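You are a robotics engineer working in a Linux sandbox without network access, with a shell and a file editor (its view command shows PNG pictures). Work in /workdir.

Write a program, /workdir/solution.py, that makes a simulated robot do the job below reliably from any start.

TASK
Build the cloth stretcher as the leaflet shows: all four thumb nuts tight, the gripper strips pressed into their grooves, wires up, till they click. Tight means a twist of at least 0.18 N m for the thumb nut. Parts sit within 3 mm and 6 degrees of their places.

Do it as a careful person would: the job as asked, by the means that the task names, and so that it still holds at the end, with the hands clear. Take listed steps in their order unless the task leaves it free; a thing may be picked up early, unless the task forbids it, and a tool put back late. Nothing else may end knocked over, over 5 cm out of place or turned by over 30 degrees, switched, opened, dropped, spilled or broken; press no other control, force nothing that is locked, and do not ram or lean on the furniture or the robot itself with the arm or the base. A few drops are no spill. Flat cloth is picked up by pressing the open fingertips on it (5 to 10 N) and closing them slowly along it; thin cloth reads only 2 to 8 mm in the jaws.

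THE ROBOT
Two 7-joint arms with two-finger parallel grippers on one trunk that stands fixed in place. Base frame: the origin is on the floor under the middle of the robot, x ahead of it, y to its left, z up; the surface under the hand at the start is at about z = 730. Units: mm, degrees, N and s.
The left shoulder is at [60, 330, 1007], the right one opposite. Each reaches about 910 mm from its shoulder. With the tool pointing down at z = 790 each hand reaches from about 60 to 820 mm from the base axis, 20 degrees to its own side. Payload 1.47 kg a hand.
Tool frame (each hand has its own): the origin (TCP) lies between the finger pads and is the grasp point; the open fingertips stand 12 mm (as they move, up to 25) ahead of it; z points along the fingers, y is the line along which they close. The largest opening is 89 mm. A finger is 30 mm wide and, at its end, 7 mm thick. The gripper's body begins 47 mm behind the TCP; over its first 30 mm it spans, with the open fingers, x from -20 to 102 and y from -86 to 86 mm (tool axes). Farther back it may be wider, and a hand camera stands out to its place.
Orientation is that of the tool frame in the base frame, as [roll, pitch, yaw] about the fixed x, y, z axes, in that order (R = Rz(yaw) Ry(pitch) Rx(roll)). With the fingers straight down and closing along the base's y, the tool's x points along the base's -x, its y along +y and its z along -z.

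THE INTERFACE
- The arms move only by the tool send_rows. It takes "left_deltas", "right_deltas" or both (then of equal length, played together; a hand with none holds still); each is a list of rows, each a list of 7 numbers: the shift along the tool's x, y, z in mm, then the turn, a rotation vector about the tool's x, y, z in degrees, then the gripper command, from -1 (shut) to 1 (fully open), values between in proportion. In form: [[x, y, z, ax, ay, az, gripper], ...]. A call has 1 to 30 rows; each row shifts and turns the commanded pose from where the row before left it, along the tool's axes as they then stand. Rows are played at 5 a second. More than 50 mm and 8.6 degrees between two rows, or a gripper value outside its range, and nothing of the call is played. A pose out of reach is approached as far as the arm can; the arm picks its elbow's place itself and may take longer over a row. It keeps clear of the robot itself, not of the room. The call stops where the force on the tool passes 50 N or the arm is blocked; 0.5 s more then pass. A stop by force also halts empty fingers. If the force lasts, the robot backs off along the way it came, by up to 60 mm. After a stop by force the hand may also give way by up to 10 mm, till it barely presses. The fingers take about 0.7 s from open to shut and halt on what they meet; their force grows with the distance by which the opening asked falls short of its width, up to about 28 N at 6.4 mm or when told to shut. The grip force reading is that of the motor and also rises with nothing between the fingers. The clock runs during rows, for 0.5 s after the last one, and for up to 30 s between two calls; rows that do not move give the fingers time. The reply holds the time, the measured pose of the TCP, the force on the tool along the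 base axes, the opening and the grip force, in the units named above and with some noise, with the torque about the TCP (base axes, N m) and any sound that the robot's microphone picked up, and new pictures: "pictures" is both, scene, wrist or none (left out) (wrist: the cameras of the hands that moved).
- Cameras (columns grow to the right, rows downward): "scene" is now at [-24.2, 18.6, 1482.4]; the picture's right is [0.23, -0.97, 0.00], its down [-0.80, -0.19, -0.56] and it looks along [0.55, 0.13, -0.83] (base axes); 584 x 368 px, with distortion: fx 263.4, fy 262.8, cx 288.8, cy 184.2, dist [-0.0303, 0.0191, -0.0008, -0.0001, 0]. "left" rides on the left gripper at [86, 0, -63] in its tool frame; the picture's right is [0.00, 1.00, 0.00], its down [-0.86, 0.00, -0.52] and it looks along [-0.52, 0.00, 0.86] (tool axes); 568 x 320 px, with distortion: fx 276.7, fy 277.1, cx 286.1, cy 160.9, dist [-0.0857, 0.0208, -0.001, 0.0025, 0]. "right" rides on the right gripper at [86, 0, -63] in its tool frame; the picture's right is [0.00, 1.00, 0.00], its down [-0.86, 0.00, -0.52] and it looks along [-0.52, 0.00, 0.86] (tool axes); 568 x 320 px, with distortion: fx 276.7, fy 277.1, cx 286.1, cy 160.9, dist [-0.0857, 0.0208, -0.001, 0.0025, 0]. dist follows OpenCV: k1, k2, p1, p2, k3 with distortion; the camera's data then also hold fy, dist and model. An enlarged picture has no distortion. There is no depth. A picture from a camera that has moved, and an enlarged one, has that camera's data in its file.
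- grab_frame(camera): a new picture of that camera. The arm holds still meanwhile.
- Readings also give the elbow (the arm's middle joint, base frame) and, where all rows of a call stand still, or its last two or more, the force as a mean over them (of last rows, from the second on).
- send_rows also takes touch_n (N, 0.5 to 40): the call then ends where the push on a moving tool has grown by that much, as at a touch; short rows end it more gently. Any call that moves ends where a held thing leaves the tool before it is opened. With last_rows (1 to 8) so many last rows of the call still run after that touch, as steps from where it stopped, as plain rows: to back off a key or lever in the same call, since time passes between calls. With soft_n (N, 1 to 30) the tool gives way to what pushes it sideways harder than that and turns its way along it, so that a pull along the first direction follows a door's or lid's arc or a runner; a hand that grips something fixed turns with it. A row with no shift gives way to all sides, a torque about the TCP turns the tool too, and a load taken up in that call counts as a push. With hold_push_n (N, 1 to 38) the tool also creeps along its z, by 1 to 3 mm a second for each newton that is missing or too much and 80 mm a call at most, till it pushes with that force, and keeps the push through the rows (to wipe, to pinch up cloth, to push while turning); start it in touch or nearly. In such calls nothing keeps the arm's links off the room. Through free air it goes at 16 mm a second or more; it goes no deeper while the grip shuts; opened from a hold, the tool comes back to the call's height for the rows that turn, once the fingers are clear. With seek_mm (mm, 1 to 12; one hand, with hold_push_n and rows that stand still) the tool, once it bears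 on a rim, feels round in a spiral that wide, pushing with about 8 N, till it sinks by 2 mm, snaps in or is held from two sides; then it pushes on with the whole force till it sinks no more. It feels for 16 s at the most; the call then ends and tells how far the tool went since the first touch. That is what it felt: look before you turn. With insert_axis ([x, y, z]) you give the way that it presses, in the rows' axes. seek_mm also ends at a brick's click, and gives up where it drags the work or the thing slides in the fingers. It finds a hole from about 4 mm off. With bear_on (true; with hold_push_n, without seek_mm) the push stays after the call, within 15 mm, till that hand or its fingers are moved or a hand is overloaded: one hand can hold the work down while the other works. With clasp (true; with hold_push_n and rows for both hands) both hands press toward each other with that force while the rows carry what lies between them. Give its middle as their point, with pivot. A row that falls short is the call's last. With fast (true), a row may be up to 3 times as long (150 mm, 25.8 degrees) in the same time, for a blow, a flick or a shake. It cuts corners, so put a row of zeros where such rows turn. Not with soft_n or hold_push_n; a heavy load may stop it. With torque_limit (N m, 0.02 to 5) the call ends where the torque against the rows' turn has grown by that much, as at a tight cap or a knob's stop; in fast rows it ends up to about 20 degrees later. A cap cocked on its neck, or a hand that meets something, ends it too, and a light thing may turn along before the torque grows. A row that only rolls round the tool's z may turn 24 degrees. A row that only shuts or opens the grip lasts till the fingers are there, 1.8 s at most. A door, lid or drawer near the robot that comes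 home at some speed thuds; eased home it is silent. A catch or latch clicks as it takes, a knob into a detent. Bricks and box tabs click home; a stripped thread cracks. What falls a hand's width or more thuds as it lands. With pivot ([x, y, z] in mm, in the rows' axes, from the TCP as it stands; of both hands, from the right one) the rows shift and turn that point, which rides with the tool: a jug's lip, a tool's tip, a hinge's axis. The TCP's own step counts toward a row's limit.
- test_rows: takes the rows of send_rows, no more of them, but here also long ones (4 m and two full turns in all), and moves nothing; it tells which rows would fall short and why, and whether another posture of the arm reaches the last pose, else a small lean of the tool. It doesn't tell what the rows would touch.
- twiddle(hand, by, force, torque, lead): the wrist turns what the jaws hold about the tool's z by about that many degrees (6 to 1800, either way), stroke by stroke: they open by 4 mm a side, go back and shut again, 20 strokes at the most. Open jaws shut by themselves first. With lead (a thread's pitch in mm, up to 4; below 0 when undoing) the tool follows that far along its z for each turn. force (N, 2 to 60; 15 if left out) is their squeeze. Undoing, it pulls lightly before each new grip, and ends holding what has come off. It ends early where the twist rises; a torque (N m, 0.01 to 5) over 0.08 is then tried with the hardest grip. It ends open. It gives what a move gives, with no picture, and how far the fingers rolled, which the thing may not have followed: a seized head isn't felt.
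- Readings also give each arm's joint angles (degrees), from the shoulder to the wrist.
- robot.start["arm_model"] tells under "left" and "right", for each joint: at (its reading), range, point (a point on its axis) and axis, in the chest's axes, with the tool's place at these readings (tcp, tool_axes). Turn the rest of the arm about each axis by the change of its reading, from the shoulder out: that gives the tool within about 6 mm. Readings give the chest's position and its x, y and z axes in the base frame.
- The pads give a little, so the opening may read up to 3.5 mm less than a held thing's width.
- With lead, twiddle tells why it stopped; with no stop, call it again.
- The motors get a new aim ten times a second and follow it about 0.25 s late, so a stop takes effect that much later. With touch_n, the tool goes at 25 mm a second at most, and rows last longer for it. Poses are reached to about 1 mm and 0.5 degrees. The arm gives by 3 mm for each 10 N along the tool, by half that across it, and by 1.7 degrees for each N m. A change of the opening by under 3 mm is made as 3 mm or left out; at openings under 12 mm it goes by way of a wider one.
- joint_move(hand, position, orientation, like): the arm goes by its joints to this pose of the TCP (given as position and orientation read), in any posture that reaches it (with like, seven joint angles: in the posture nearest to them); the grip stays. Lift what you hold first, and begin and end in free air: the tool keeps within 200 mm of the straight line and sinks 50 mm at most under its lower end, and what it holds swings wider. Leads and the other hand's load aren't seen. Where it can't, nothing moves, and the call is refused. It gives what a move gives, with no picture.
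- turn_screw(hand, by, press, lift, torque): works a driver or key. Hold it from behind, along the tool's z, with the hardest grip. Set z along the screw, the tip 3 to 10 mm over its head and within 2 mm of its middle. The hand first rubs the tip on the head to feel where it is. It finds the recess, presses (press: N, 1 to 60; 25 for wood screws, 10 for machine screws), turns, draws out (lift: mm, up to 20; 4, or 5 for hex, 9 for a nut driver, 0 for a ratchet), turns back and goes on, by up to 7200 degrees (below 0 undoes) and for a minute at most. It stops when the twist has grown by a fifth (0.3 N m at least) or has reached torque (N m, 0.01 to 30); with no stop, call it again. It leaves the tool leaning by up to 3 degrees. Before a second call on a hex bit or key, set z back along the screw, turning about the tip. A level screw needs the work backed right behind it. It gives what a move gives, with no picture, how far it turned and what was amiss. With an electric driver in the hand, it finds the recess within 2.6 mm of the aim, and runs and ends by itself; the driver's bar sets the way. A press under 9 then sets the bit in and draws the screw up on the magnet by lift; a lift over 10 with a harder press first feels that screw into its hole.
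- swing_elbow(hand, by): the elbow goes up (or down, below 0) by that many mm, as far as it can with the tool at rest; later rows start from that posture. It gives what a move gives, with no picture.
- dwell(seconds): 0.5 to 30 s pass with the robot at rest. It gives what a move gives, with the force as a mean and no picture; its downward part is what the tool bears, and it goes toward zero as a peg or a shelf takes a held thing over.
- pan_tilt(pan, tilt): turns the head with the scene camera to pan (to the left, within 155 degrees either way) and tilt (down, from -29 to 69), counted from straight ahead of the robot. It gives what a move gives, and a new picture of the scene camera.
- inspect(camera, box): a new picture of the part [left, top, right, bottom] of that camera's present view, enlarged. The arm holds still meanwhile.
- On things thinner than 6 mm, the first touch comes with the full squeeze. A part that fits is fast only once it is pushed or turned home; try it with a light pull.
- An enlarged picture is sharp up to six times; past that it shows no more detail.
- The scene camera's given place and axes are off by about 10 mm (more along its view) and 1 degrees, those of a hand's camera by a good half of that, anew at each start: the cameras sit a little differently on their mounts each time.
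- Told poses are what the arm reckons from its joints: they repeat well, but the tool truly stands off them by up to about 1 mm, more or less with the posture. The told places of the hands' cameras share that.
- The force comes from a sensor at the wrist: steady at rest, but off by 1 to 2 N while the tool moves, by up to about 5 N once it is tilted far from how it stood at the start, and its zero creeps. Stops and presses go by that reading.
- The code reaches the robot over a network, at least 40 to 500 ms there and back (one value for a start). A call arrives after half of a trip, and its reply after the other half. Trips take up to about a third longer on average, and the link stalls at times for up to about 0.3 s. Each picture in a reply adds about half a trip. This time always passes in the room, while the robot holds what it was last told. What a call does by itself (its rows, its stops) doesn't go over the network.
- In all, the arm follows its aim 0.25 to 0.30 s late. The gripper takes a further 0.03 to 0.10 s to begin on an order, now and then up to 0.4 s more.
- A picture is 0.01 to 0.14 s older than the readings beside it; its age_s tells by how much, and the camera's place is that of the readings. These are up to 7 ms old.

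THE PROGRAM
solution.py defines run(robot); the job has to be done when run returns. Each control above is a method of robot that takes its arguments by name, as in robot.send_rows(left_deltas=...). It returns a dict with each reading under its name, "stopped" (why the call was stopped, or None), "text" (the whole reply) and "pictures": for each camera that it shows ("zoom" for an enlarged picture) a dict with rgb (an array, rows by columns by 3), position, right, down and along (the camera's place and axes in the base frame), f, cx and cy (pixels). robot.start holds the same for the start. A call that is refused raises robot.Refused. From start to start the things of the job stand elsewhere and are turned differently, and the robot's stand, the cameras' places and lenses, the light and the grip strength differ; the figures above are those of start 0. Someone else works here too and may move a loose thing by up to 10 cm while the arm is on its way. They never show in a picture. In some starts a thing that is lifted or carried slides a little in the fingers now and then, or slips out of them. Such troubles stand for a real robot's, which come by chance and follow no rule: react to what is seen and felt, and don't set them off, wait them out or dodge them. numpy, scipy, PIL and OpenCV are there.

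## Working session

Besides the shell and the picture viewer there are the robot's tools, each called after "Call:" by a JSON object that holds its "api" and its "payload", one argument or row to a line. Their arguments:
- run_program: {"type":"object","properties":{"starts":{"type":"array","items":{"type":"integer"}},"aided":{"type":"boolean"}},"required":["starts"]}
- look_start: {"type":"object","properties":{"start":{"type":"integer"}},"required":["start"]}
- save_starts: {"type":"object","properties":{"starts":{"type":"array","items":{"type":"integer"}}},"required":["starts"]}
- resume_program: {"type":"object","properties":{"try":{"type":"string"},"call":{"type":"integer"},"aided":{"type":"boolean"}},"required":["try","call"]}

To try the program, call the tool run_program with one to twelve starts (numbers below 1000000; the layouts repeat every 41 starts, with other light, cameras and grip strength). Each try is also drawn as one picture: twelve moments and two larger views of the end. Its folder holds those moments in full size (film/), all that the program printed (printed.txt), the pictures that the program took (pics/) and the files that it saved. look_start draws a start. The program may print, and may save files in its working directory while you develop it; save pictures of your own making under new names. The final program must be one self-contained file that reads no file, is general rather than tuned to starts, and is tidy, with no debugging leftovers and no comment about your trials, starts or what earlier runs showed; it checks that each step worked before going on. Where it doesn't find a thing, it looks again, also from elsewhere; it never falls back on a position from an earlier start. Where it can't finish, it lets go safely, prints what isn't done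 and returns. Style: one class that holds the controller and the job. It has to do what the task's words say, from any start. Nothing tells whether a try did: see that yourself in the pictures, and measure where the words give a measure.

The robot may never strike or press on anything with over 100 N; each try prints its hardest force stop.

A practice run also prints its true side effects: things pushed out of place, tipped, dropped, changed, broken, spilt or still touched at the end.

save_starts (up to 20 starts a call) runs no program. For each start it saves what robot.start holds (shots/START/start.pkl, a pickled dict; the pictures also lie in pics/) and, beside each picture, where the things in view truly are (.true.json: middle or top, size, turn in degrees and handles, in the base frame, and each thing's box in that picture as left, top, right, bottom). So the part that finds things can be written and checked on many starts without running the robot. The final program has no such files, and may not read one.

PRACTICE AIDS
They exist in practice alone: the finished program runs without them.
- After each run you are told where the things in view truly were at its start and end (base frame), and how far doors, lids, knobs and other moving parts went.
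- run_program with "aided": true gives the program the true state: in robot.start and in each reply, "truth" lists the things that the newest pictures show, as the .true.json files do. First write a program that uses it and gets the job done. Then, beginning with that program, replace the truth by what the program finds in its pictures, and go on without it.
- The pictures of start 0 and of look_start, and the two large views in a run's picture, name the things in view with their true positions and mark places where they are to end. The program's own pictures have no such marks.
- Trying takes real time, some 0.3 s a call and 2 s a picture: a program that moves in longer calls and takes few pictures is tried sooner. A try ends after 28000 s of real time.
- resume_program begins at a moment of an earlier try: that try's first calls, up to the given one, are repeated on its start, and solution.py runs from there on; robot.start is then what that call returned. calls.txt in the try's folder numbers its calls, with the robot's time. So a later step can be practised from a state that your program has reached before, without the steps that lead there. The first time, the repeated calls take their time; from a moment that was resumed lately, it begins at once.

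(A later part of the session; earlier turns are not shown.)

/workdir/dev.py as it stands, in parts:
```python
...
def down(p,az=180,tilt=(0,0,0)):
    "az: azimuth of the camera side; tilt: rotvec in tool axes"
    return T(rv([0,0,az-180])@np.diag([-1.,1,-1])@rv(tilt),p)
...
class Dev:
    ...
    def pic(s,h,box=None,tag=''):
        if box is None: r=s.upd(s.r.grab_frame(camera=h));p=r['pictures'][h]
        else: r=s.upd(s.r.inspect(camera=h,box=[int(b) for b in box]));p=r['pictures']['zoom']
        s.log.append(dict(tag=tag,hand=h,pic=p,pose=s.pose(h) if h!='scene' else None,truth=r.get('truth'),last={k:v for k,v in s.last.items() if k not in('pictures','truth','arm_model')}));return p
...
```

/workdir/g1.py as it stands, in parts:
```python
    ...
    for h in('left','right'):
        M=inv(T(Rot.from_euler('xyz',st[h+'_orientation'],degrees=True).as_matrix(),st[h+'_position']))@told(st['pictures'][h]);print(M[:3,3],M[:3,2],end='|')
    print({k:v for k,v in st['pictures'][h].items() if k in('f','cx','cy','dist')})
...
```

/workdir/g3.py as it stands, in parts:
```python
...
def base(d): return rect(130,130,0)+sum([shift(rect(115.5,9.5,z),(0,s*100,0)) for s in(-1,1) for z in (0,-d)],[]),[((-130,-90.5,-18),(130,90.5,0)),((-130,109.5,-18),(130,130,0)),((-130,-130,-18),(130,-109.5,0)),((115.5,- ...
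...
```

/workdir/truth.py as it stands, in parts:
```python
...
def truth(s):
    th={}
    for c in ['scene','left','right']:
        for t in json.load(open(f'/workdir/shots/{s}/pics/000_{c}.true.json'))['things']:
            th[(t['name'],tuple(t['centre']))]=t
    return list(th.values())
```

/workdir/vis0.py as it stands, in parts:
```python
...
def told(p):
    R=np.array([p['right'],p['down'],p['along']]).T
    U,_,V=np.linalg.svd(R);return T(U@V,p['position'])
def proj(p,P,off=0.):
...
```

View /workdir/v/a.png

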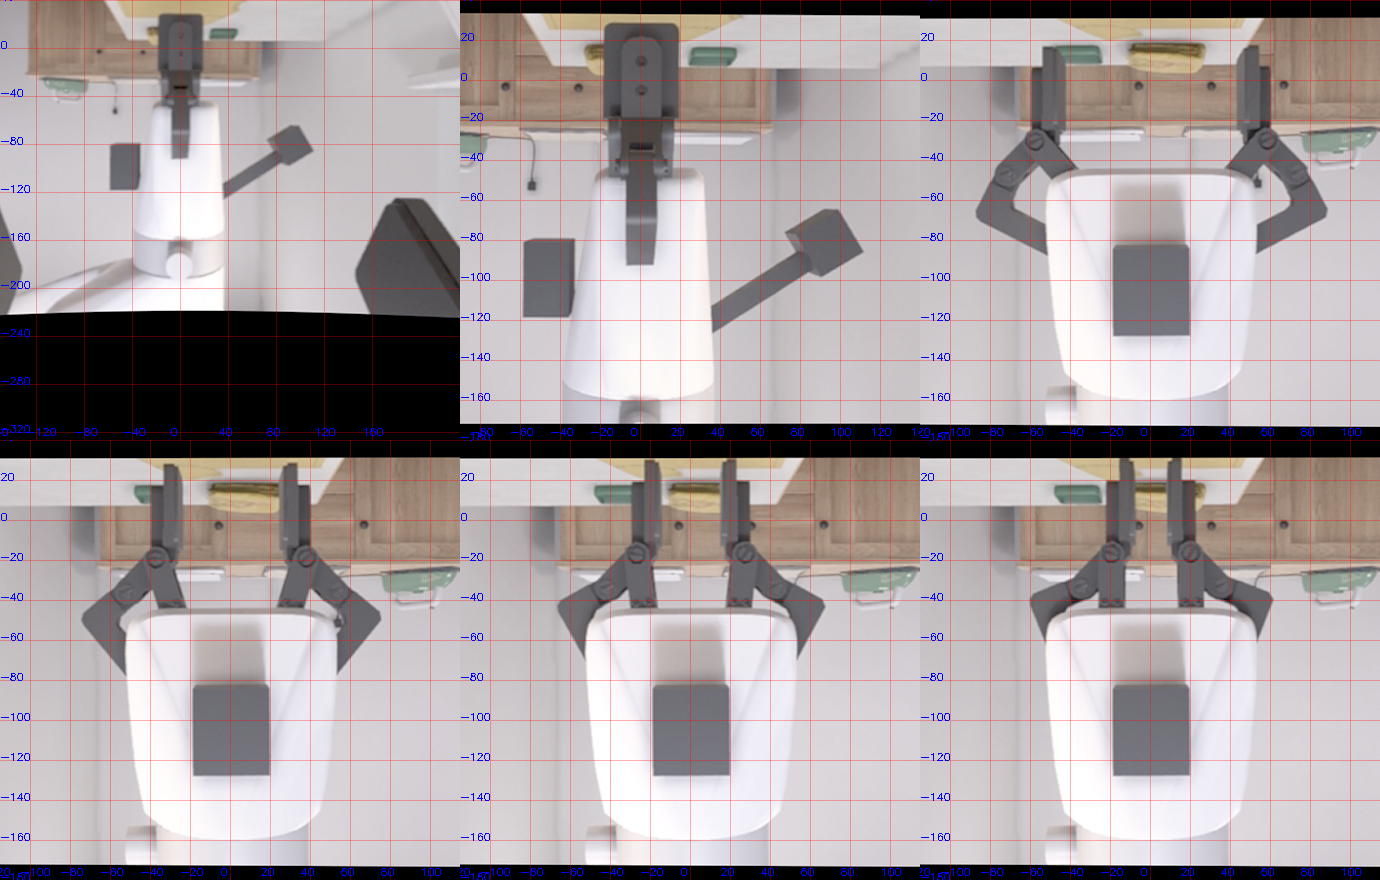

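```bash
cd /workdir; mkdir -p src; cat > src/00_head.py <<'E'
"""Builds the cloth stretcher: cheeks, brace, cross rails, side rails, thumb nuts, gripper strips.

Lengths are in mm, angles in degrees, poses are 4 x 4 matrices. A part's own frame has its origin in the
middle of its underside, x along its length and z up.
"""
import itertools
from types import SimpleNamespace as Record

import cv2
import numpy as np
from scipy.spatial.transform import Rotation

HANDS = ('left', 'right')
OTHER = {'left': 'right', 'right': 'left'}
SIDE = {'left': 1, 'right': -1}
UP = np.array([0., 0., 1.])


# ---------------------------------------------------------------- geometry

def shift(x=0., y=0., z=0.):
    pose = np.eye(4)
    pose[:3, 3] = x, y, z
    return pose


def turn(x=0., y=0., z=0.):
    pose = np.eye(4)
    pose[:3, :3] = cv2.Rodrigues(np.radians([x, y, z], dtype=float))[0]
    return pose


def frame(axes, origin):
    pose = np.eye(4)
    pose[:3, :3], pose[:3, 3] = axes, origin
    return pose


def inverse(pose):
    return frame(pose[:3, :3].T, -pose[:3, :3].T @ pose[:3, 3])


def apply(pose, points):
    return np.asarray(points, float) @ pose[:3, :3].T + pose[:3, 3]


def rotation_of(pose):
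    return np.degrees(Rotation.from_matrix(pose[:3, :3]).as_rotvec())


def heading(vector):
    return float(np.degrees(np.arctan2(vector[1], vector[0])))


def wrap(angle, period=360):
    return (angle + period / 2) % period - period / 2


def norm(vector):
    return float(np.linalg.norm(vector))


def unit(vector):
    return vector / np.maximum(np.linalg.norm(vector, axis=-1, keepdims=True), 1e-9)


def angle_between(a, b):
    return float(np.degrees(np.arccos(np.clip(unit(a) @ unit(b), -1, 1))))


def swing(a, b):
    """The smallest turn that takes direction a to direction b."""
    return turn(*unit(np.cross(a, b)) * angle_between(a, b))


def apart(a, b):
    """Distance and angle between two poses."""
    return norm(a[:3, 3] - b[:3, 3]), norm(rotation_of(inverse(a) @ b))


def nudged(pose, step):
    """The pose shifted and turned about its own origin, along its parent's axes."""
    return frame(turn(*step[3:])[:3, :3] @ pose[:3, :3], pose[:3, 3] + step[:3])


def blend(a, b, share):
    step = rotation_of(b @ inverse(a))
    return nudged(a, share * np.r_[b[:3, 3] - a[:3, 3], step])


def boxes(*spans):
    """Boxes from (x0, x1, y0, y1, z0, z1), as an array of lower and upper corners."""
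    return np.sort(np.array(spans, float).reshape(-1, 3, 2), axis=2).transpose(0, 2, 1)


def placed(*posed_boxes):
    """Middles, axes and half sizes of the boxes of several (pose, boxes) pairs."""
    return (np.concatenate([apply(pose, b.mean(1)) for pose, b in posed_boxes]),
            np.concatenate([np.broadcast_to(pose[:3, :3], (len(b), 3, 3)) for pose, b in posed_boxes]),
            np.concatenate([(b[:, 1] - b[:, 0]) / 2 for _, b in posed_boxes]))


def gap(first, second, far=60.):
    """The least separation between two sets of placed boxes; below 0 where they overlap."""
    (ca, ra, ha), (cb, rb, hb) = first, second
    ea, eb = (np.einsum('nij,nj->ni', abs(r), h) for r, h in ((ra, ha), (rb, hb)))
    i, j = np.nonzero((abs(ca[:, None] - cb) - ea[:, None] - eb).max(2) < far)
    if not len(i):
        return far
    a, b = ra[i].transpose(0, 2, 1), rb[j].transpose(0, 2, 1)
    axes = np.concatenate([a, b, unit(np.cross(a[:, :, None], b[:, None]).reshape(-1, 9, 3))], axis=1)
    span = (abs(axes @ ra[i]) @ ha[i, :, None] + abs(axes @ rb[j]) @ hb[j, :, None])[..., 0]
    free = abs(axes @ (cb[j] - ca[i])[..., None])[..., 0] - span
    return min(far, float(np.where(span > 1e-3, free, -1e3).max(1).min()))


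def hidden(points, eye, solids):
    """Which points lie behind one of the placed boxes, seen from the eye."""
    middle, axes, half = solids
    start = np.einsum('bi,bij->bj', eye - middle, axes)
    ray = (points - eye) @ axes
    ray = np.where(abs(ray) < 1e-6, 1e-6, ray)
    half = (half - .2)[:, None]
    low, high = (-half - start[:, None]) / ray, (half - start[:, None]) / ray
    enter, leave = np.minimum(low, high).max(2), np.maximum(low, high).min(2)
    return ((enter < leave) & (enter < 1) & (leave > 0)).any(0)


# ---------------------------------------------------------------- the kit and the gripper

def make_shape(size, colour, solid, rings=(), posts=(), round_body=False):
    """A part's model: boxes, rings (x, z, radius, facing, rim) and upright posts (x, z0, z1, radius)."""
    points, tangents, weights = [np.zeros((0, 3))], [np.zeros((0, 3))], [np.zeros(0)]
    for box, axis in itertools.product([] if round_body else solid, range(3)):
        u, v = (axis + 1) % 3, (axis + 2) % 3
        length = box[1, axis] - box[0, axis]
        count = int(np.clip(length / 2, 3, 10 + length / 9))
        for a, b in itertools.product(box[:, u], box[:, v]):
            line = np.zeros((count, 3))
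            line[:, axis], line[:, u], line[:, v] = box[0, axis] + length * (np.arange(count) + .5) / count, a, b
            filled = 0
            for du, dv in itertools.product((-.05, .05), repeat=2):
                probe = (line + du * np.eye(3)[u] + dv * np.eye(3)[v])[:, None]
                filled = filled + ((probe > solid[:, 0]) & (probe < solid[:, 1])).all(2).any(1)
            line = line[filled == 1]
            points.append(line)
            tangents.append(np.tile(np.eye(3)[axis], (len(line), 1)))
            weights.append(np.ones(len(line)))
    bulk = solid
    if posts and not round_body:
        bulk = np.concatenate([solid, boxes(*[(x - r, x + r, -r, r, z0, z1) for x, z0, z1, r in posts])])
    if round_body:
        bulk = boxes((-size[0] / 2, size[0] / 2, -size[1] / 2, size[1] / 2, 0, size[2]))
    return Record(size=np.array(size, float), colour=colour, solid=solid, bulk=bulk, rings=rings, posts=posts,
                  points=np.concatenate(points), tangents=np.concatenate(tangents), middle=np.array([0, 0, size[2] / 2]))


def rail_boxes(lap_low, lap_high):
    return boxes((-81.5, 81.5, -18, 18, 0, 13), (-81.5, 81.5, 8.5, 18, 13, 18), (-81.5, 81.5, -18, -8.5, 13, 18),
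                 *[(s * 70.6, s * 81.5, -8.5, 8.5, 13, 18) for s in (-1, 1)],
                 *[(s * 81.5, s * 118, -18, 18, lap_low, lap_high) for s in (-1, 1)])


def holes(low, high):
    return [(x, z, 3.45, facing, False) for x in (-100, 100) for z, facing in ((low, -1), (high, 1))]


SHAPES = {
    'base': make_shape((260, 260, 18), 'pale', boxes(
        (-130, 130, -130, 130, 0, 8), (-130, 130, -90.5, 90.5, 8, 18),
        *[(-130, 130, s * 109.5, s * 130, 8, 18) for s in (-1, 1)],
        *[(s * 115.5, s * 130, t * 90.5, t * 109.5, 8, 18) for s in (-1, 1) for t in (-1, 1)])),
    'cheek': make_shape((230, 18, 70), 'brown', boxes(
        (-115, 115, -9, 9, 0, 28), *[(s * 8.5, s * 115, -9, 9, 28, 70) for s in (-1, 1)]),
        rings=[(x, 100, 2.3, 1, False) for x in (-100, 100)], posts=[(x, 70, 100, 3) for x in (-100, 100)]),
    'brace': make_shape((250, 16, 36), 'pale', boxes(
        (-125, 125, -8, 8, 18, 36), (-90.5, 90.5, -8, 8, 0, 18), *[(s * 109.5, s * 125, -8, 8, 0, 18) for s in (-1, 1)])),
    'cross rail': make_shape((236, 36, 18), 'pale', rail_boxes(0, 9), rings=holes(0, 9)),
    'side rail': make_shape((236, 36, 18), 'brown', rail_boxes(9, 18), rings=holes(9, 18)),
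    'nut': make_shape((26, 26, 14), 'black', boxes((-8, 8, -8, 8, 1.5, 12.5), (-11, 11, -4, 4, 1.5, 12.5), (-4, 4, -11, 11, 1.5, 12.5)),
                      rings=[(0, 14, 12.3, 1, True), (0, 0, 12.3, -1, True), (0, 13.2, 3.3, 1, False), (0, .8, 3.3, -1, False)],
                      posts=[(0, 0, 14, 12.8)], round_body=True),
    'strip': make_shape((140, 16, 13), 'grey', boxes((-70, 70, -8, 8, 0, 13))),
}

# The leaflet's steps: each kind of part with its places in the base's frame, whose x runs along the slots.
PLACES = {
    'cheek': [shift(0, y, 8) for y in (100, -100)],
    'brace': [shift(0, 0, 18) @ turn(z=90)],
    'cross rail': [shift(x, 0, 78) @ turn(z=90) for x in (100, -100)],
    'side rail': [shift(0, y, 78) for y in (100, -100)],
    'nut': [shift(x, y, 96) for x in (100, -100) for y in (100, -100)],
    'strip': [shift(x, 0, 91) @ turn(z=90) for x in (100, -100)] + [shift(0, y, 91) for y in (100, -100)],
}

OPEN = 89.
WRIST_BACK, WRIST_OUT = 247., 76.
UPPER_ARM, FOREARM = 297.7, 351.2
FINGERS_DOWN = turn(x=180)


def fingertip(width):
    """How far the fingertips stand ahead of the TCP at this opening."""
    return float(np.sqrt(54.7 ** 2 - (width / 2 - 9) ** 2)) - 29.8


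def gripper_boxes(width):
    """Two boxes for the fingers' ends, then the rest of the hand with its camera and the wrist."""
    inner, tip = width / 2, fingertip(width)
    spans = [(-16, 16, s * inner, s * (inner + 7), tip - 42, tip) for s in (-1, 1)]
    for s in (-1, 1):
        spans += [(-10, 10, s * inner, s * (inner + 14), tip - 42, tip - 8),
                  (-15, 15, s * min(inner, 14), s * (inner + 20), -47, tip - 34),
                  (-8, 8, s * 20, s * (55 + .36 * width), -88, tip - 52)]
    return boxes(*spans, (-28, 28, -53, 53, -90, -46), (-40, 40, -53, 53, -160, -90), (-58, -30, -18, 18, -120, -80),
                 (30, 114, -22, 22, -125, -58), (-60, 60, -60, 60, -300, -160))


def outline(shape, eye):
    """Points and tangents of the edges that may show from the eye, in the part's frame."""
    points, tangents = [shape.points], [shape.tangents]
    for x, z, radius, facing, rim in shape.rings:
        angles = np.linspace(0, 2 * np.pi, 40 if rim else 14, endpoint=False)
        out = np.c_[np.cos(angles), np.sin(angles), 0 * angles]
        ring = radius * out + (x, 0, z)
        seen = ((eye[2] - z) * facing > 0) | (rim & (((eye - ring) * out).sum(1) > 0))
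        points.append(ring[seen])
        tangents.append(np.cross(UP, out)[seen])
    for x, low, high, radius in shape.posts:
        sight = eye - (x, 0, (low + high) / 2)
        if norm(sight[:2]) > max(1.5 * radius, .2 * abs(sight[2])):
            out = unit(sight * (1, 1, 0))
            back = radius / norm(sight[:2])
            for s in (-1, 1):
                side = back * out + s * np.sqrt(1 - back ** 2) * np.cross(UP, out)
                points.append(radius * side + (x, 0, 0) + np.linspace(low + 2, high - 2, int((high - low) / 2.5))[:, None] * UP)
                tangents.append(np.tile(UP, (len(points[-1]), 1)))
    return np.concatenate(points), np.concatenate(tangents)


# ---------------------------------------------------------------- pictures

def told_camera(picture):
    u, _, v = np.linalg.svd(np.array([picture['right'], picture['down'], picture['along']], float).T)
    return frame(u @ v, picture['position'])


def project(picture, points):
    """Pixels of points given in the camera's frame; those behind or far beside it land far outside."""
    x, y = np.clip(points[..., :2] / np.maximum(points[..., 2:], 1e-3), -2, 2).reshape(-1, 2).T
    if 'dist' in picture:
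        k1, k2, p1, p2, k3 = picture['dist']
        r2 = x * x + y * y
        radial = 1 + r2 * (k1 + r2 * (k2 + r2 * k3))
        x, y = x * radial + 2 * p1 * x * y + p2 * (r2 + 2 * x * x), y * radial + p1 * (r2 + 2 * y * y) + 2 * p2 * x * y
    pixels = np.c_[x * picture['f'] + picture['cx'], y * picture.get('fy', picture['f']) + picture['cy']]
    return np.where(points[..., 2:] > 5, pixels.reshape(points.shape[:-1] + (2,)), -1e4)


def within(picture, pixels, margin=3):
    height, width = picture['rgb'].shape[:2]
    return ((pixels > margin - .5) & (pixels < (width - .5 - margin, height - .5 - margin))).all(-1)


def sample(image, pixels):
    return cv2.remap(image, pixels.astype(np.float32), None, cv2.INTER_LINEAR, borderMode=cv2.BORDER_REPLICATE)


def edges_near(view, pixels, normals, reach):
    """Offsets and strengths of the colour edges along each normal, within reach pixels."""
    level = int(np.clip(np.ceil(np.log2(reach / 9)), 0, 4))
    if level not in view.blurred:
        view.blurred[level] = cv2.GaussianBlur(view.picture['rgb'].astype(np.float32), (0, 0), .8 * 1.6 ** level)
    step = .6 * 1.7 ** level
    offsets = step * np.arange(-int(reach / step) - 2, int(reach / step) + 3)
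    line = pixels[:, None] + offsets[:, None] * normals[:, None]
    aside = (normals[:, ::-1] * (1, -1))[:, None] * 1.2 * 1.5 ** level
    profile = sum(sample(view.blurred[level], line + k * aside) for k in (-1, 0, 1)) / 3
    slope = np.linalg.norm(profile[:, 2:] - profile[:, :-2], axis=2) / (np.linalg.norm(profile[:, 1:-1], axis=2) + 70)
    before, middle, after = slope[:, :-2], slope[:, 1:-1], slope[:, 2:]
    peak = (middle >= before) & (middle > after)
    fine = .5 * (before - after) / np.minimum(before - 2 * middle + after, -1e-9)
    return offsets[2:-2] + step * np.where(peak, fine, 0), np.where(peak, middle, 0)

E
cat > src/10_class.py <<'E'

class Trouble(Exception):
    """A step did not work out; the job looks again and retries."""


class StretcherJob:

    def __init__(self, robot):
        self.robot = robot
        self.reading = dict(robot.start)
        self.shoulder = {hand: np.array(robot.start['chest position']) + np.array(robot.start['arm_model'][hand]['point'][1])
                         for hand in HANDS}
        self.grip = {hand: 1. for hand in HANDS}
        self.held = {hand: None for hand in HANDS}
        self.told_mount = {}
        self.mount = {camera: Record(pose=np.eye(4), kind='mount') for camera in (*HANDS, 'scene')}
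        self.base = None
        self.parts = []
        self.fixtures = []
        self.table = 730.

    # ------------------------------------------------------------ readings and rows

    def call(self, control, **arguments):
        try:
            reply = getattr(self.robot, control)(**arguments)
        except self.robot.Refused as refusal:
            raise Trouble(f'{control} was refused: {refusal}')
        self.reading.update(reply)
        return reply

    def tool(self, hand):
        axes = Rotation.from_euler('xyz', self.reading[hand + '_orientation'], degrees=True).as_matrix()
        return frame(axes, self.reading[hand + '_position'])

    def width(self, hand):
        return self.reading[hand + '_grip_width']

    def force(self, hand):
        return np.array(self.reading[hand + '_ft_force'])

    def still(self, hand, count=1):
        return [[0.] * 6 + [self.grip[hand]]] * count

    def rows(self, hand, path, pace, ease=True):
        """Rows along a list of poses, with at most pace (mm, degrees) in each."""
        marks = np.r_[0, np.cumsum([max(np.divide(apart(a, b), pace)) + 1e-9 for a, b in zip(path, path[1:])])]
        count = int(np.ceil(marks[-1] + (1 if ease and marks[-1] > .5 else 0)))
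        steps = np.ones(count)
        if ease and count > 2:
            steps[[0, -1]] = .5
        rows, last = [], path[0]
        for mark in np.cumsum(steps) / steps.sum() * marks[-1]:
            k = min(np.searchsorted(marks, mark), len(path) - 1)
            pose = blend(path[k - 1], path[k], (mark - marks[k - 1]) / (marks[k] - marks[k - 1]))
            step = inverse(last) @ pose
            rows.append([*step[:3, 3].tolist(), *rotation_of(step).tolist(), self.grip[hand]])
            last = pose
        return rows

    def send(self, hand, rows, **options):
        for first in range(0, len(rows), 30):
            reply = self.call('send_rows', **{hand + '_deltas': rows[first:first + 30]}, **options)
            if reply['stopped']:
                break
        return reply

    def line(self, hand, goal, pace=(25, 6), start=None, **options):
        """A straight move; returns the reply."""
        path = [self.tool(hand) if start is None else start, goal]
        return self.send(hand, self.rows(hand, path, pace) + self.still(hand), **options)

    def set_jaws(self, hand, width):
        self.grip[hand] = float(np.clip(2 * width / OPEN - 1, -1, 1))
        return self.send(hand, self.still(hand))

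    # ------------------------------------------------------------ reach and clearance

    def polar(self, hand, pose):
        """Radius and bearing from the shoulder, height, lean (two numbers) and the wrist's twist."""
        out = pose[:3, 3] - self.shoulder[hand]
        local = turn(z=-heading(out)) @ pose
        lean = swing(-UP, local[:3, 2])
        return np.r_[norm(out[:2]), heading(out), pose[2, 3], rotation_of(lean)[:2], heading((inverse(lean) @ local)[:3, 0])]

    def from_polar(self, hand, polar):
        radius, bearing, height, lean_x, lean_y, twist = polar
        return (shift(*self.shoulder[hand][:2], height) @ turn(z=bearing) @ shift(radius)
                @ turn(lean_x, lean_y) @ turn(z=twist) @ FINGERS_DOWN)

    def extension(self, hand, pose):
        """The distance from the shoulder to the wrist."""
        along = pose[:3, 2]
        out = pose[:3, 3] - WRIST_BACK * along - self.shoulder[hand]
        bent = unit(out * (1, 1, 0)) + .5 * UP
        return norm(out - WRIST_OUT * unit(bent - along * (bent @ along)))

    def strain(self, hand, pose, twist_limit=150):
        """0 for an easy pose, rising to 1 at the limits of the arm, infinite beyond."""
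        extension, twist = self.extension(hand, pose), abs(self.polar(hand, pose)[5])
        shares = (extension - 590) / 52, (215 - extension) / 65, (twist - twist_limit + 40) / 40
        return np.inf if max(shares) > 1 else sum(max(share, 0) ** 2 for share in shares)

    def pose_of(self, part, tools=None):
        """Where a part is in the robot's frame; it may be loose, in a hand or on the base."""
        if part.carrier in HANDS:
            return (tools[part.carrier] if tools else self.tool(part.carrier)) @ part.pose
        return self.base.pose @ part.pose if part.carrier == 'base' else part.pose

    def obstacles(self, without=(), ground=True):
        things = [(self.pose_of(part), part.shape.bulk) for part in self.parts
                  if part.carrier not in HANDS and not any(part is other for other in without)]
        floor = boxes((-2000, 2000, -2000, 2000, self.table - 100, self.table if ground else self.table - 50))
        return placed((np.eye(4), floor), *things, *[(f.pose, f.boxes) for f in self.fixtures if ground or not f.ground])

    def clearance(self, hand, pose, obstacles, width=None):
        """How far the hand and its load keep from the obstacles."""
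        load = self.held[hand]
        hand_boxes = [(pose, gripper_boxes(self.width(hand) if width is None else width))]
        return gap(placed(*hand_boxes, *([(pose @ load.pose, load.shape.bulk)] if load else [])), obstacles)

    # ------------------------------------------------------------ travel

    def within_reach(self, hand, polar):
        """The polar pose drawn in or pushed out till the arm reaches it."""
        polar = polar.copy()
        for _ in range(60):
            extension = self.extension(hand, self.from_polar(hand, polar))
            if 160 < extension < 640:
                break
            polar[0] += -3 if extension > 400 else 3
        return polar

    def route(self, hand, start, goal):
        """Legs of a free path: straight over if possible, else up, across and down."""
        obstacles = self.obstacles()
        a, b = self.polar(hand, start), self.polar(hand, goal)
        ends = [self.clearance(hand, pose, obstacles) for pose in (start, goal)]
        best = None
        for height in (None, *np.arange(max(a[2], b[2]), self.table + 420, 25)):
            corners = [a, b] if height is None else [a, np.r_[a[:2], height, a[3:]], np.r_[b[:2], height, b[3:]], b]
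            legs = []
            for p, q in zip(corners, corners[1:]):
                count = int(np.ceil(max(np.abs(q - p) / (15, 1.5, 15, 4, 4, 6))))
                if count:
                    legs.append([self.from_polar(hand, self.within_reach(hand, p + (q - p) * k / count)) for k in range(count + 1)])
            if not legs:
                return [[start, goal]]
            legs[0][0], legs[-1][-1] = start, goal
            worst = 0
            for pose in itertools.chain(*legs):
                wanted = min(22, *[end - 2 + .15 * norm(pose[:3, 3] - p[:3, 3]) for end, p in zip(ends, (start, goal))])
                worst = max(worst, wanted - self.clearance(hand, pose, obstacles))
            if worst <= 0:
                return legs
            if best is None or worst < best[0] - 1:
                best = worst, legs
        if best[0] > 14:
            raise Trouble('no free way for the arm')
        return best[1]

    def travel(self, hand, goal):
        """Takes the hand to a pose through free air."""
        for attempt in range(3):
            if attempt == 2 or self.elbow_sag(hand) > 90:
                self.raise_elbow(hand)
            pace = (45, 14) if self.held[hand] else (65, 20)
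            rows = [row for leg in self.route(hand, self.tool(hand), goal) for row in self.rows(hand, leg, pace)]
            reply = self.send(hand, rows + self.still(hand), fast=True)
            self.check_load(hand)
            distance, angle = apart(self.tool(hand), goal)
            if distance < 2 and angle < .7:
                return
            if reply['stopped'] and 'force' in reply['stopped']:
                raise Trouble(f'the {hand} hand met something on its way')
        raise Trouble(f'the {hand} hand does not reach its goal')

    def check_load(self, hand):
        pass

    def elbow_sag(self, hand):
        """How far the elbow hangs below its highest place for the present pose."""
        pose = self.tool(hand)
        out = unit(pose[:3, 3] - WRIST_BACK * pose[:3, 2] - self.shoulder[hand])
        elbow = np.array(self.reading[hand + '_elbow']) - self.shoulder[hand]
        across = elbow - out * (elbow @ out)
        return norm(across) * np.sqrt(1 - out[2] ** 2) - across[2]

    def raise_elbow(self, hand):
        self.call('swing_elbow', hand=hand, by=float(max(30, self.elbow_sag(hand))))

    def rest_pose(self, hand):
        return self.from_polar(hand, (330, 32 * SIDE[hand], self.table + 290, 0, 0, 0))

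    def park(self, hand):
        if apart(self.tool(hand), self.rest_pose(hand))[0] > 10:
            self.travel(hand, self.rest_pose(hand))

    def unwind(self, hand):
        """Brings the arm from any posture to its rest, elbow up and wrist in mid-range."""
        rest = self.rest_pose(hand)
        high = shift(z=max(0, self.table + 290 - self.tool(hand)[2, 3])) @ self.tool(hand)
        self.line(hand, high, (45, 8))
        self.call('joint_move', hand=hand, position=rest[:3, 3].tolist(), like=[-32, -15, 0, 125, 0, 70, 0],
                  orientation=Rotation.from_matrix(rest[:3, :3]).as_euler('xyz', degrees=True).tolist())
        self.send(hand, self.still(hand))

E
cat > src/20_see.py <<'E'
    # ------------------------------------------------------------ taking pictures

    def snap(self, camera, box=None, station=None):
        """A view: a picture with the poses of the hands. Views from one stand share a station."""
        if box is None:
            picture = self.call('grab_frame', camera=camera)['pictures'][camera]
        else:
            picture = self.call('inspect', camera=camera, box=[int(round(edge)) for edge in box])['pictures']['zoom']
        tools = {hand: self.tool(hand) for hand in HANDS}
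        stand = told_camera(picture)
        if camera in HANDS:
            if camera not in self.told_mount:
                self.told_mount[camera] = inverse(tools[camera]) @ stand
                self.mount[camera].pose = self.told_mount[camera].copy()
            stand = tools[camera] = stand @ inverse(self.told_mount[camera])
        return Record(picture=picture, camera=camera, stand=stand, tools=tools, blurred={},
                      widths={hand: self.width(hand) for hand in HANDS}, station=station or Record(pose=np.eye(4)))

    def camera_of(self, view, steady=False):
        """The camera's pose; steady leaves out the arm's error, which a held part shares."""
        return view.stand @ (np.eye(4) if steady else view.station.pose) @ self.mount[view.camera].pose

    def zoom_on(self, camera, points, margin=8., station=None, most=6.):
        """An enlarged view of the place of these points, or None if they are out of sight."""
        lens = self.robot.start['pictures'][camera]
        height, width = lens['rgb'].shape[:2]
        pose = self.tool(camera) @ self.mount[camera].pose if camera in HANDS else self.scene_pose @ self.mount[camera].pose
        local = apply(inverse(pose), np.reshape(points, (-1, 3)))
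        pixels = project(lens, local)
        seen = within(lens, pixels, -60)
        if not within(lens, pixels).any():
            return None
        room = margin * lens['f'] / local[seen, 2].min()
        low, high = np.maximum(pixels[seen].min(0) - room, 0), np.minimum(pixels[seen].max(0) + room, (width, height))
        size = np.array([width, height]) * min(1, max(1 / most, *(high - low) / (width, height)))
        corner = np.clip((low + high - size) / 2, 0, (width, height) - size)
        return self.snap(camera, np.r_[corner, corner + size], station)

    def tiles(self, camera):
        """The camera's whole view as four enlarged pictures."""
        height, width = self.robot.start['pictures'][camera]['rgb'].shape[:2]
        station = Record(pose=np.eye(4))
        return [self.snap(camera, np.array([x, y, x + .53, y + .53]) * (width, height, width, height), station)
                for x in (0, .47) for y in (0, .47)]

    def viewpoint(self, hand, target, distance, toward=UP, twist=None, across=None):
        """The best pose from which the hand's camera sees the target from about the direction toward."""
        mount, now = self.mount[hand].pose, self.polar(hand, self.tool(hand))
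        bearing = heading(target - self.shoulder[hand])
        aims = [unit(np.asarray(toward, float))]
        aims += [(turn(z=a) @ turn(y=tilt))[:3, 2] for tilt in (14, 28, 42) for a in range(0, 360, 45)]
        options = []
        for aim, roll in itertools.product(aims, range(-150, 151, 15)):
            axes = swing(-UP, -aim) @ turn(z=bearing + roll - 90) @ FINGERS_DOWN @ turn(z=0)
            pose = frame(axes[:3, :3], target + distance * aim) @ inverse(mount)
            polar = self.polar(hand, pose)
            cost = angle_between(aim, aims[0]) / 12 + self.strain(hand, pose) + (norm(polar[3:5]) / 45) ** 4
            cost += abs(polar[5] - now[5]) / 150 if twist is None else abs(polar[5] - twist) / 20
            if across is not None:
                cost += 3 * (1 - (axes[:3, 0] @ across) ** 2)
            options.append((cost, len(options), pose))
        obstacles = self.obstacles()
        for cost, _, pose in sorted(options):
            if cost < np.inf and self.clearance(hand, pose, obstacles) > 25:
                return Record(pose=pose, cost=cost, hand=hand)
        return Record(pose=None, cost=np.inf, hand=hand)

    # ------------------------------------------------------------ fitting models to pictures

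    def visible(self, view, part, others):
        """The part's edge points and tangents that show in the view, in the robot's frame."""
        pose = self.pose_of(part, view.tools)
        camera = self.camera_of(view, part.carrier == view.camera)
        points, tangents = outline(part.shape, apply(inverse(pose), camera[:3, 3]))
        points, tangents = apply(pose, points), tangents @ pose[:3, :3].T
        keep = within(view.picture, project(view.picture, apply(inverse(camera), points)), 4)
        keep &= abs((unit(points - camera[:3, 3]) * tangents).sum(1)) < .97
        solids = [(self.pose_of(other, view.tools), other.shape.solid if other is part else other.shape.bulk) for other in others]
        for hand in HANDS:
            if hand == view.camera or part.carrier == hand:
                solids.append((view.tools[hand], gripper_boxes(view.widths[hand])[:8 if hand == view.camera else 13]
                               + np.array([[-1.5, 0, -1], [1.5, 0, 1.5]])))
        if keep.any():
            keep[keep] = ~hidden(points[keep], camera[:3, 3], placed(*solids))
        return points[keep], tangents[keep], camera

    def bystanders(self, parts):
        """These parts and the known ones near enough to hide them."""
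        return parts + [other for other in self.parts if not any(other is part for part in parts) and other.sure
                        and (other.carrier in HANDS or any(apart(self.pose_of(other), self.pose_of(part))[0] < 300 for part in parts))]

    def fit(self, views, parts, free, reaches=(5, 3, 1.8, 1, .7)):
        """Moves the free frames, given as (frame, six sigmas), till the parts' edges lie on those in the views.

        Returns the share of each part's visible edge points that found an edge, and their number.
        """
        others = self.bystanders(parts)
        slots = {id(thing): 6 * k for k, (thing, _) in enumerate(free)}
        sigma = np.concatenate([np.array(s, float) for _, s in free] + [[]])
        moved = np.zeros(len(sigma))
        for reach in reaches:
            tracks = [self.track(view, part, others, reach, slots) for view in views for part in parts]
            tracks = [track for track in tracks if track]
            step = np.zeros(len(sigma))
            for narrow in (.7, .45, .3):
                normal, pull = np.diag(sigma ** -2.), -moved / sigma ** 2
                for track in tracks:
                    miss = track.offsets - (track.jacobian @ step[track.columns])[:, None]
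                    spread = max(narrow * reach * track.scale, .8)
                    likely = np.minimum(track.strengths, .08) ** .7 * np.exp(-.5 * (miss / spread) ** 2)
                    pick = np.arange(len(miss)), likely.argmax(1)
                    track.miss, track.strength = miss[pick], track.strengths[pick]
                    weight = np.clip(track.strength / .03 - .15, 0, 1) / (1 + (2 * track.miss / spread) ** 2) ** 2
                    weight = weight / (.8 + .3 * track.scale + .3 * spread) ** 2
                    weighted = track.jacobian.T * weight
                    normal[np.ix_(track.columns, track.columns)] += weighted @ track.jacobian
                    pull[track.columns] += weighted @ track.offsets[pick]
                step = np.linalg.solve(normal, pull) if len(sigma) else step
            moved += step
            for thing, _ in free:
                thing.pose = nudged(thing.pose, step[slots[id(thing)]:][:6])
        results = []
        for part in parts:
            hits = np.concatenate([np.clip(t.strength / .015 - .4, 0, 1) * (abs(t.miss) < .7 + .35 * t.scale)
                                   for t in tracks if t.part is part] + [[]])
            results.append(Record(share=hits.sum() / max(len(hits), 1), count=len(hits), evidence=(hits - .4).sum()))
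        return results

    def track(self, view, part, others, reach, slots):
        """The picture's edges near a part's edge points, and how those points move with the free frames."""
        points, tangents, camera = self.visible(view, part, others)
        if len(points) < 3:
            return None
        local = apply(inverse(camera), points)
        pixels = project(view.picture, local)
        slopes = np.stack([project(view.picture, local + .1 * axis) - pixels for axis in camera[:3, :3]], 2) * 10
        normals = unit((slopes @ tangents[..., None])[..., 0])[:, ::-1] * (1, -1)
        gradient = (normals[:, None] @ slopes)[:, 0]
        scale = view.picture['f'] / np.median(local[:, 2])
        offsets, strengths = edges_near(view, pixels, normals, max(3., 1.3 * reach * scale))
        pose, own = self.pose_of(part, view.tools), part.carrier == view.camera
        chain = [(part, pose, 1), (self.mount[view.camera], camera, -1)]
        if not own:
            chain.append((view.station, view.stand @ view.station.pose, -1))
        if part.carrier == 'base':
            chain.append((self.base, self.base.pose, 1))
        columns, blocks = [], [np.zeros((len(points), 0))]
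        for thing, where, sign in chain:
            if id(thing) in slots:
                axes = where[:3, :3] @ thing.pose[:3, :3].T
                columns += range(slots[id(thing)], slots[id(thing)] + 6)
                blocks += [sign * gradient @ axes, sign * np.radians(np.cross(points - where[:3, 3], gradient) @ axes)]
        return Record(part=part, offsets=offsets, strengths=strengths, scale=scale,
                      columns=np.array(columns, int), jacobian=np.concatenate(blocks, axis=1))

    @staticmethod
    def stations(views, sigma=(.4, .4, .4, .05, .05, .05), but_last=True):
        """The arm's small errors at each stand, as free frames; the last stand is the reference."""
        found = list({id(view.station): view.station for view in views}.values())
        return [(station, sigma) for station in (found[:-1] if but_last else found)]

    @staticmethod
    def new_part(kind, pose):
        return Record(kind=kind, shape=SHAPES[kind], pose=pose, carrier=None, sure=False, place=None)

E
cat > build.py <<'E'
import glob
open('/workdir/core.py','w').write(''.join(open(f).read() for f in sorted(glob.glob('/workdir/src/*.py'))))
E
python3 build.py
cat > solution.py <<'E'
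import sys,os,time,pickle
sys.path.insert(0,'/workdir')
from core import *
np.set_printoptions(precision=2,suppress=True,linewidth=170)
def strip(v):
    return {k:x for k,x in vars(v).items() if k not in('blurred','station')}
def run(robot):
    t0=time.time();j=StretcherJob(robot);log=[];truth=[]
    oc=j.call
    def call(c,**a):
        r=oc(c,**a)
        if c in('inspect','grab_frame'): truth.extend(r['truth'])
        return r
    j.call=call
    for h in HANDS: j.unwind(h); j.snap(h)
    j.call('pan_tilt',pan=0,tilt=52)
    log.append(('scene',strip(j.snap('scene'))))
    b=[t for t in truth if 'base' in t['name']][0]['centre']
    j.base=j.new_part('base',shift(b[0],b[1],738));j.parts.append(j.base)
    j.fixtures.append(Record(pose=j.base.pose,boxes=boxes((-130,130,-260,-150,0,100),(260,500,-260,260,0,350),(200,500,-260,260,0,150)),ground=False))
    j.scene_pose=log[0][1]['stand']
    for y in(-400,0,400): log.append(('scenez',strip(j.zoom_on('scene',[[b[0]+x,b[1]+y+d,738] for x in(-230,330) for d in(-220,220)]))))
    for h in HANDS:
        tgt=np.array([b[0],b[1],756.])
        for tw in np.array([135,45,-45,-135])*SIDE[h]:
            v=j.viewpoint(h,tgt,360,twist=tw);j.travel(h,v.pose)
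            print(h,j.polar(h,v.pose),round(j.extension(h,v.pose)),j.reading[h+'_joint angles'],round(j.elbow_sag(h)),j.reading['time_s'])
            log.append(('cal',strip(j.snap(h))))
            log.append(('calz',strip(j.zoom_on(h,[tgt+(x,y,0) for x in(-130,130) for y in(-130,130)]))))
        for dx in(-90,150):
            v=j.viewpoint(h,tgt+(dx,SIDE[h]*340,-18),430,across=np.array([0,1,0]));j.travel(h,v.pose)
            print(h,j.polar(h,v.pose),round(j.extension(h,v.pose)),j.reading[h+'_joint angles'],round(j.elbow_sag(h)),j.reading['time_s'])
            log.append(('sur',strip(j.snap(h))))
            log+=[('tile',strip(x)) for x in j.tiles(h)]
        j.park(h)
    th={(t['name'],tuple(t['centre'])):t for t in truth}
    pickle.dump(dict(log=log,truth=list(th.values()),told=j.told_mount,start=robot.start),open('log.pkl','wb'))
    print(time.time()-t0)
E
python3 - <<'E'
import sys,pickle,time;sys.path.insert(0,'/workdir')
from core import *
np.set_printoptions(precision=2,suppress=True,linewidth=170)
st=pickle.load(open('shots/13/start.pkl','rb'))
j=StretcherJob(Record(start=st))
for h in HANDS: j.mount[h].pose=inverse(j.tool(h))@told_camera(st['pictures'][h])
t=time.time()
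for tw in(135,45,-45,-135):
    v=j.viewpoint('right',np.array([662,140,756.]),360,twist=tw);print(v.cost,j.polar('right',v.pose),j.extension('right',v.pose),(v.pose@j.mount['right'].pose)[:3,2])
print(time.time()-t);t=time.time()
legs=j.route('right',j.rest_pose('right'),v.pose);print(len(legs),len(j.rows('right',legs[0],(65,20))),time.time()-t)
print({k:len(s.points) for k,s in SHAPES.items()})
E
```

```text
3.07957138277776 [661.94  33.62 993.76  30.9   -7.54 131.58] 599.6481371859076 [ 0.33  0.33 -0.88]
0.5848166940431229 [ 735.3    35.79 1017.15   22.86  -21.24   47.25] 615.5198404009449 [ 0. -0. -1.]
0.6050302075223336 [ 736.09   40.25 1017.15  -22.95  -21.14  -47.2 ] 616.7066055799336 [-0. -0. -1.]
2.997736464029766 [ 660.13   39.68  998.21  -23.68   -9.68 -127.73] 588.9697005261622 [ 0.33  0.33 -0.88]
0.8510608673095703
1 12 0.01164555549621582
{'base': 572, 'cheek': 378, 'brace': 382, 'cross rail': 412, 'side rail': 404, 'nut': 0, 'strip': 156}
```

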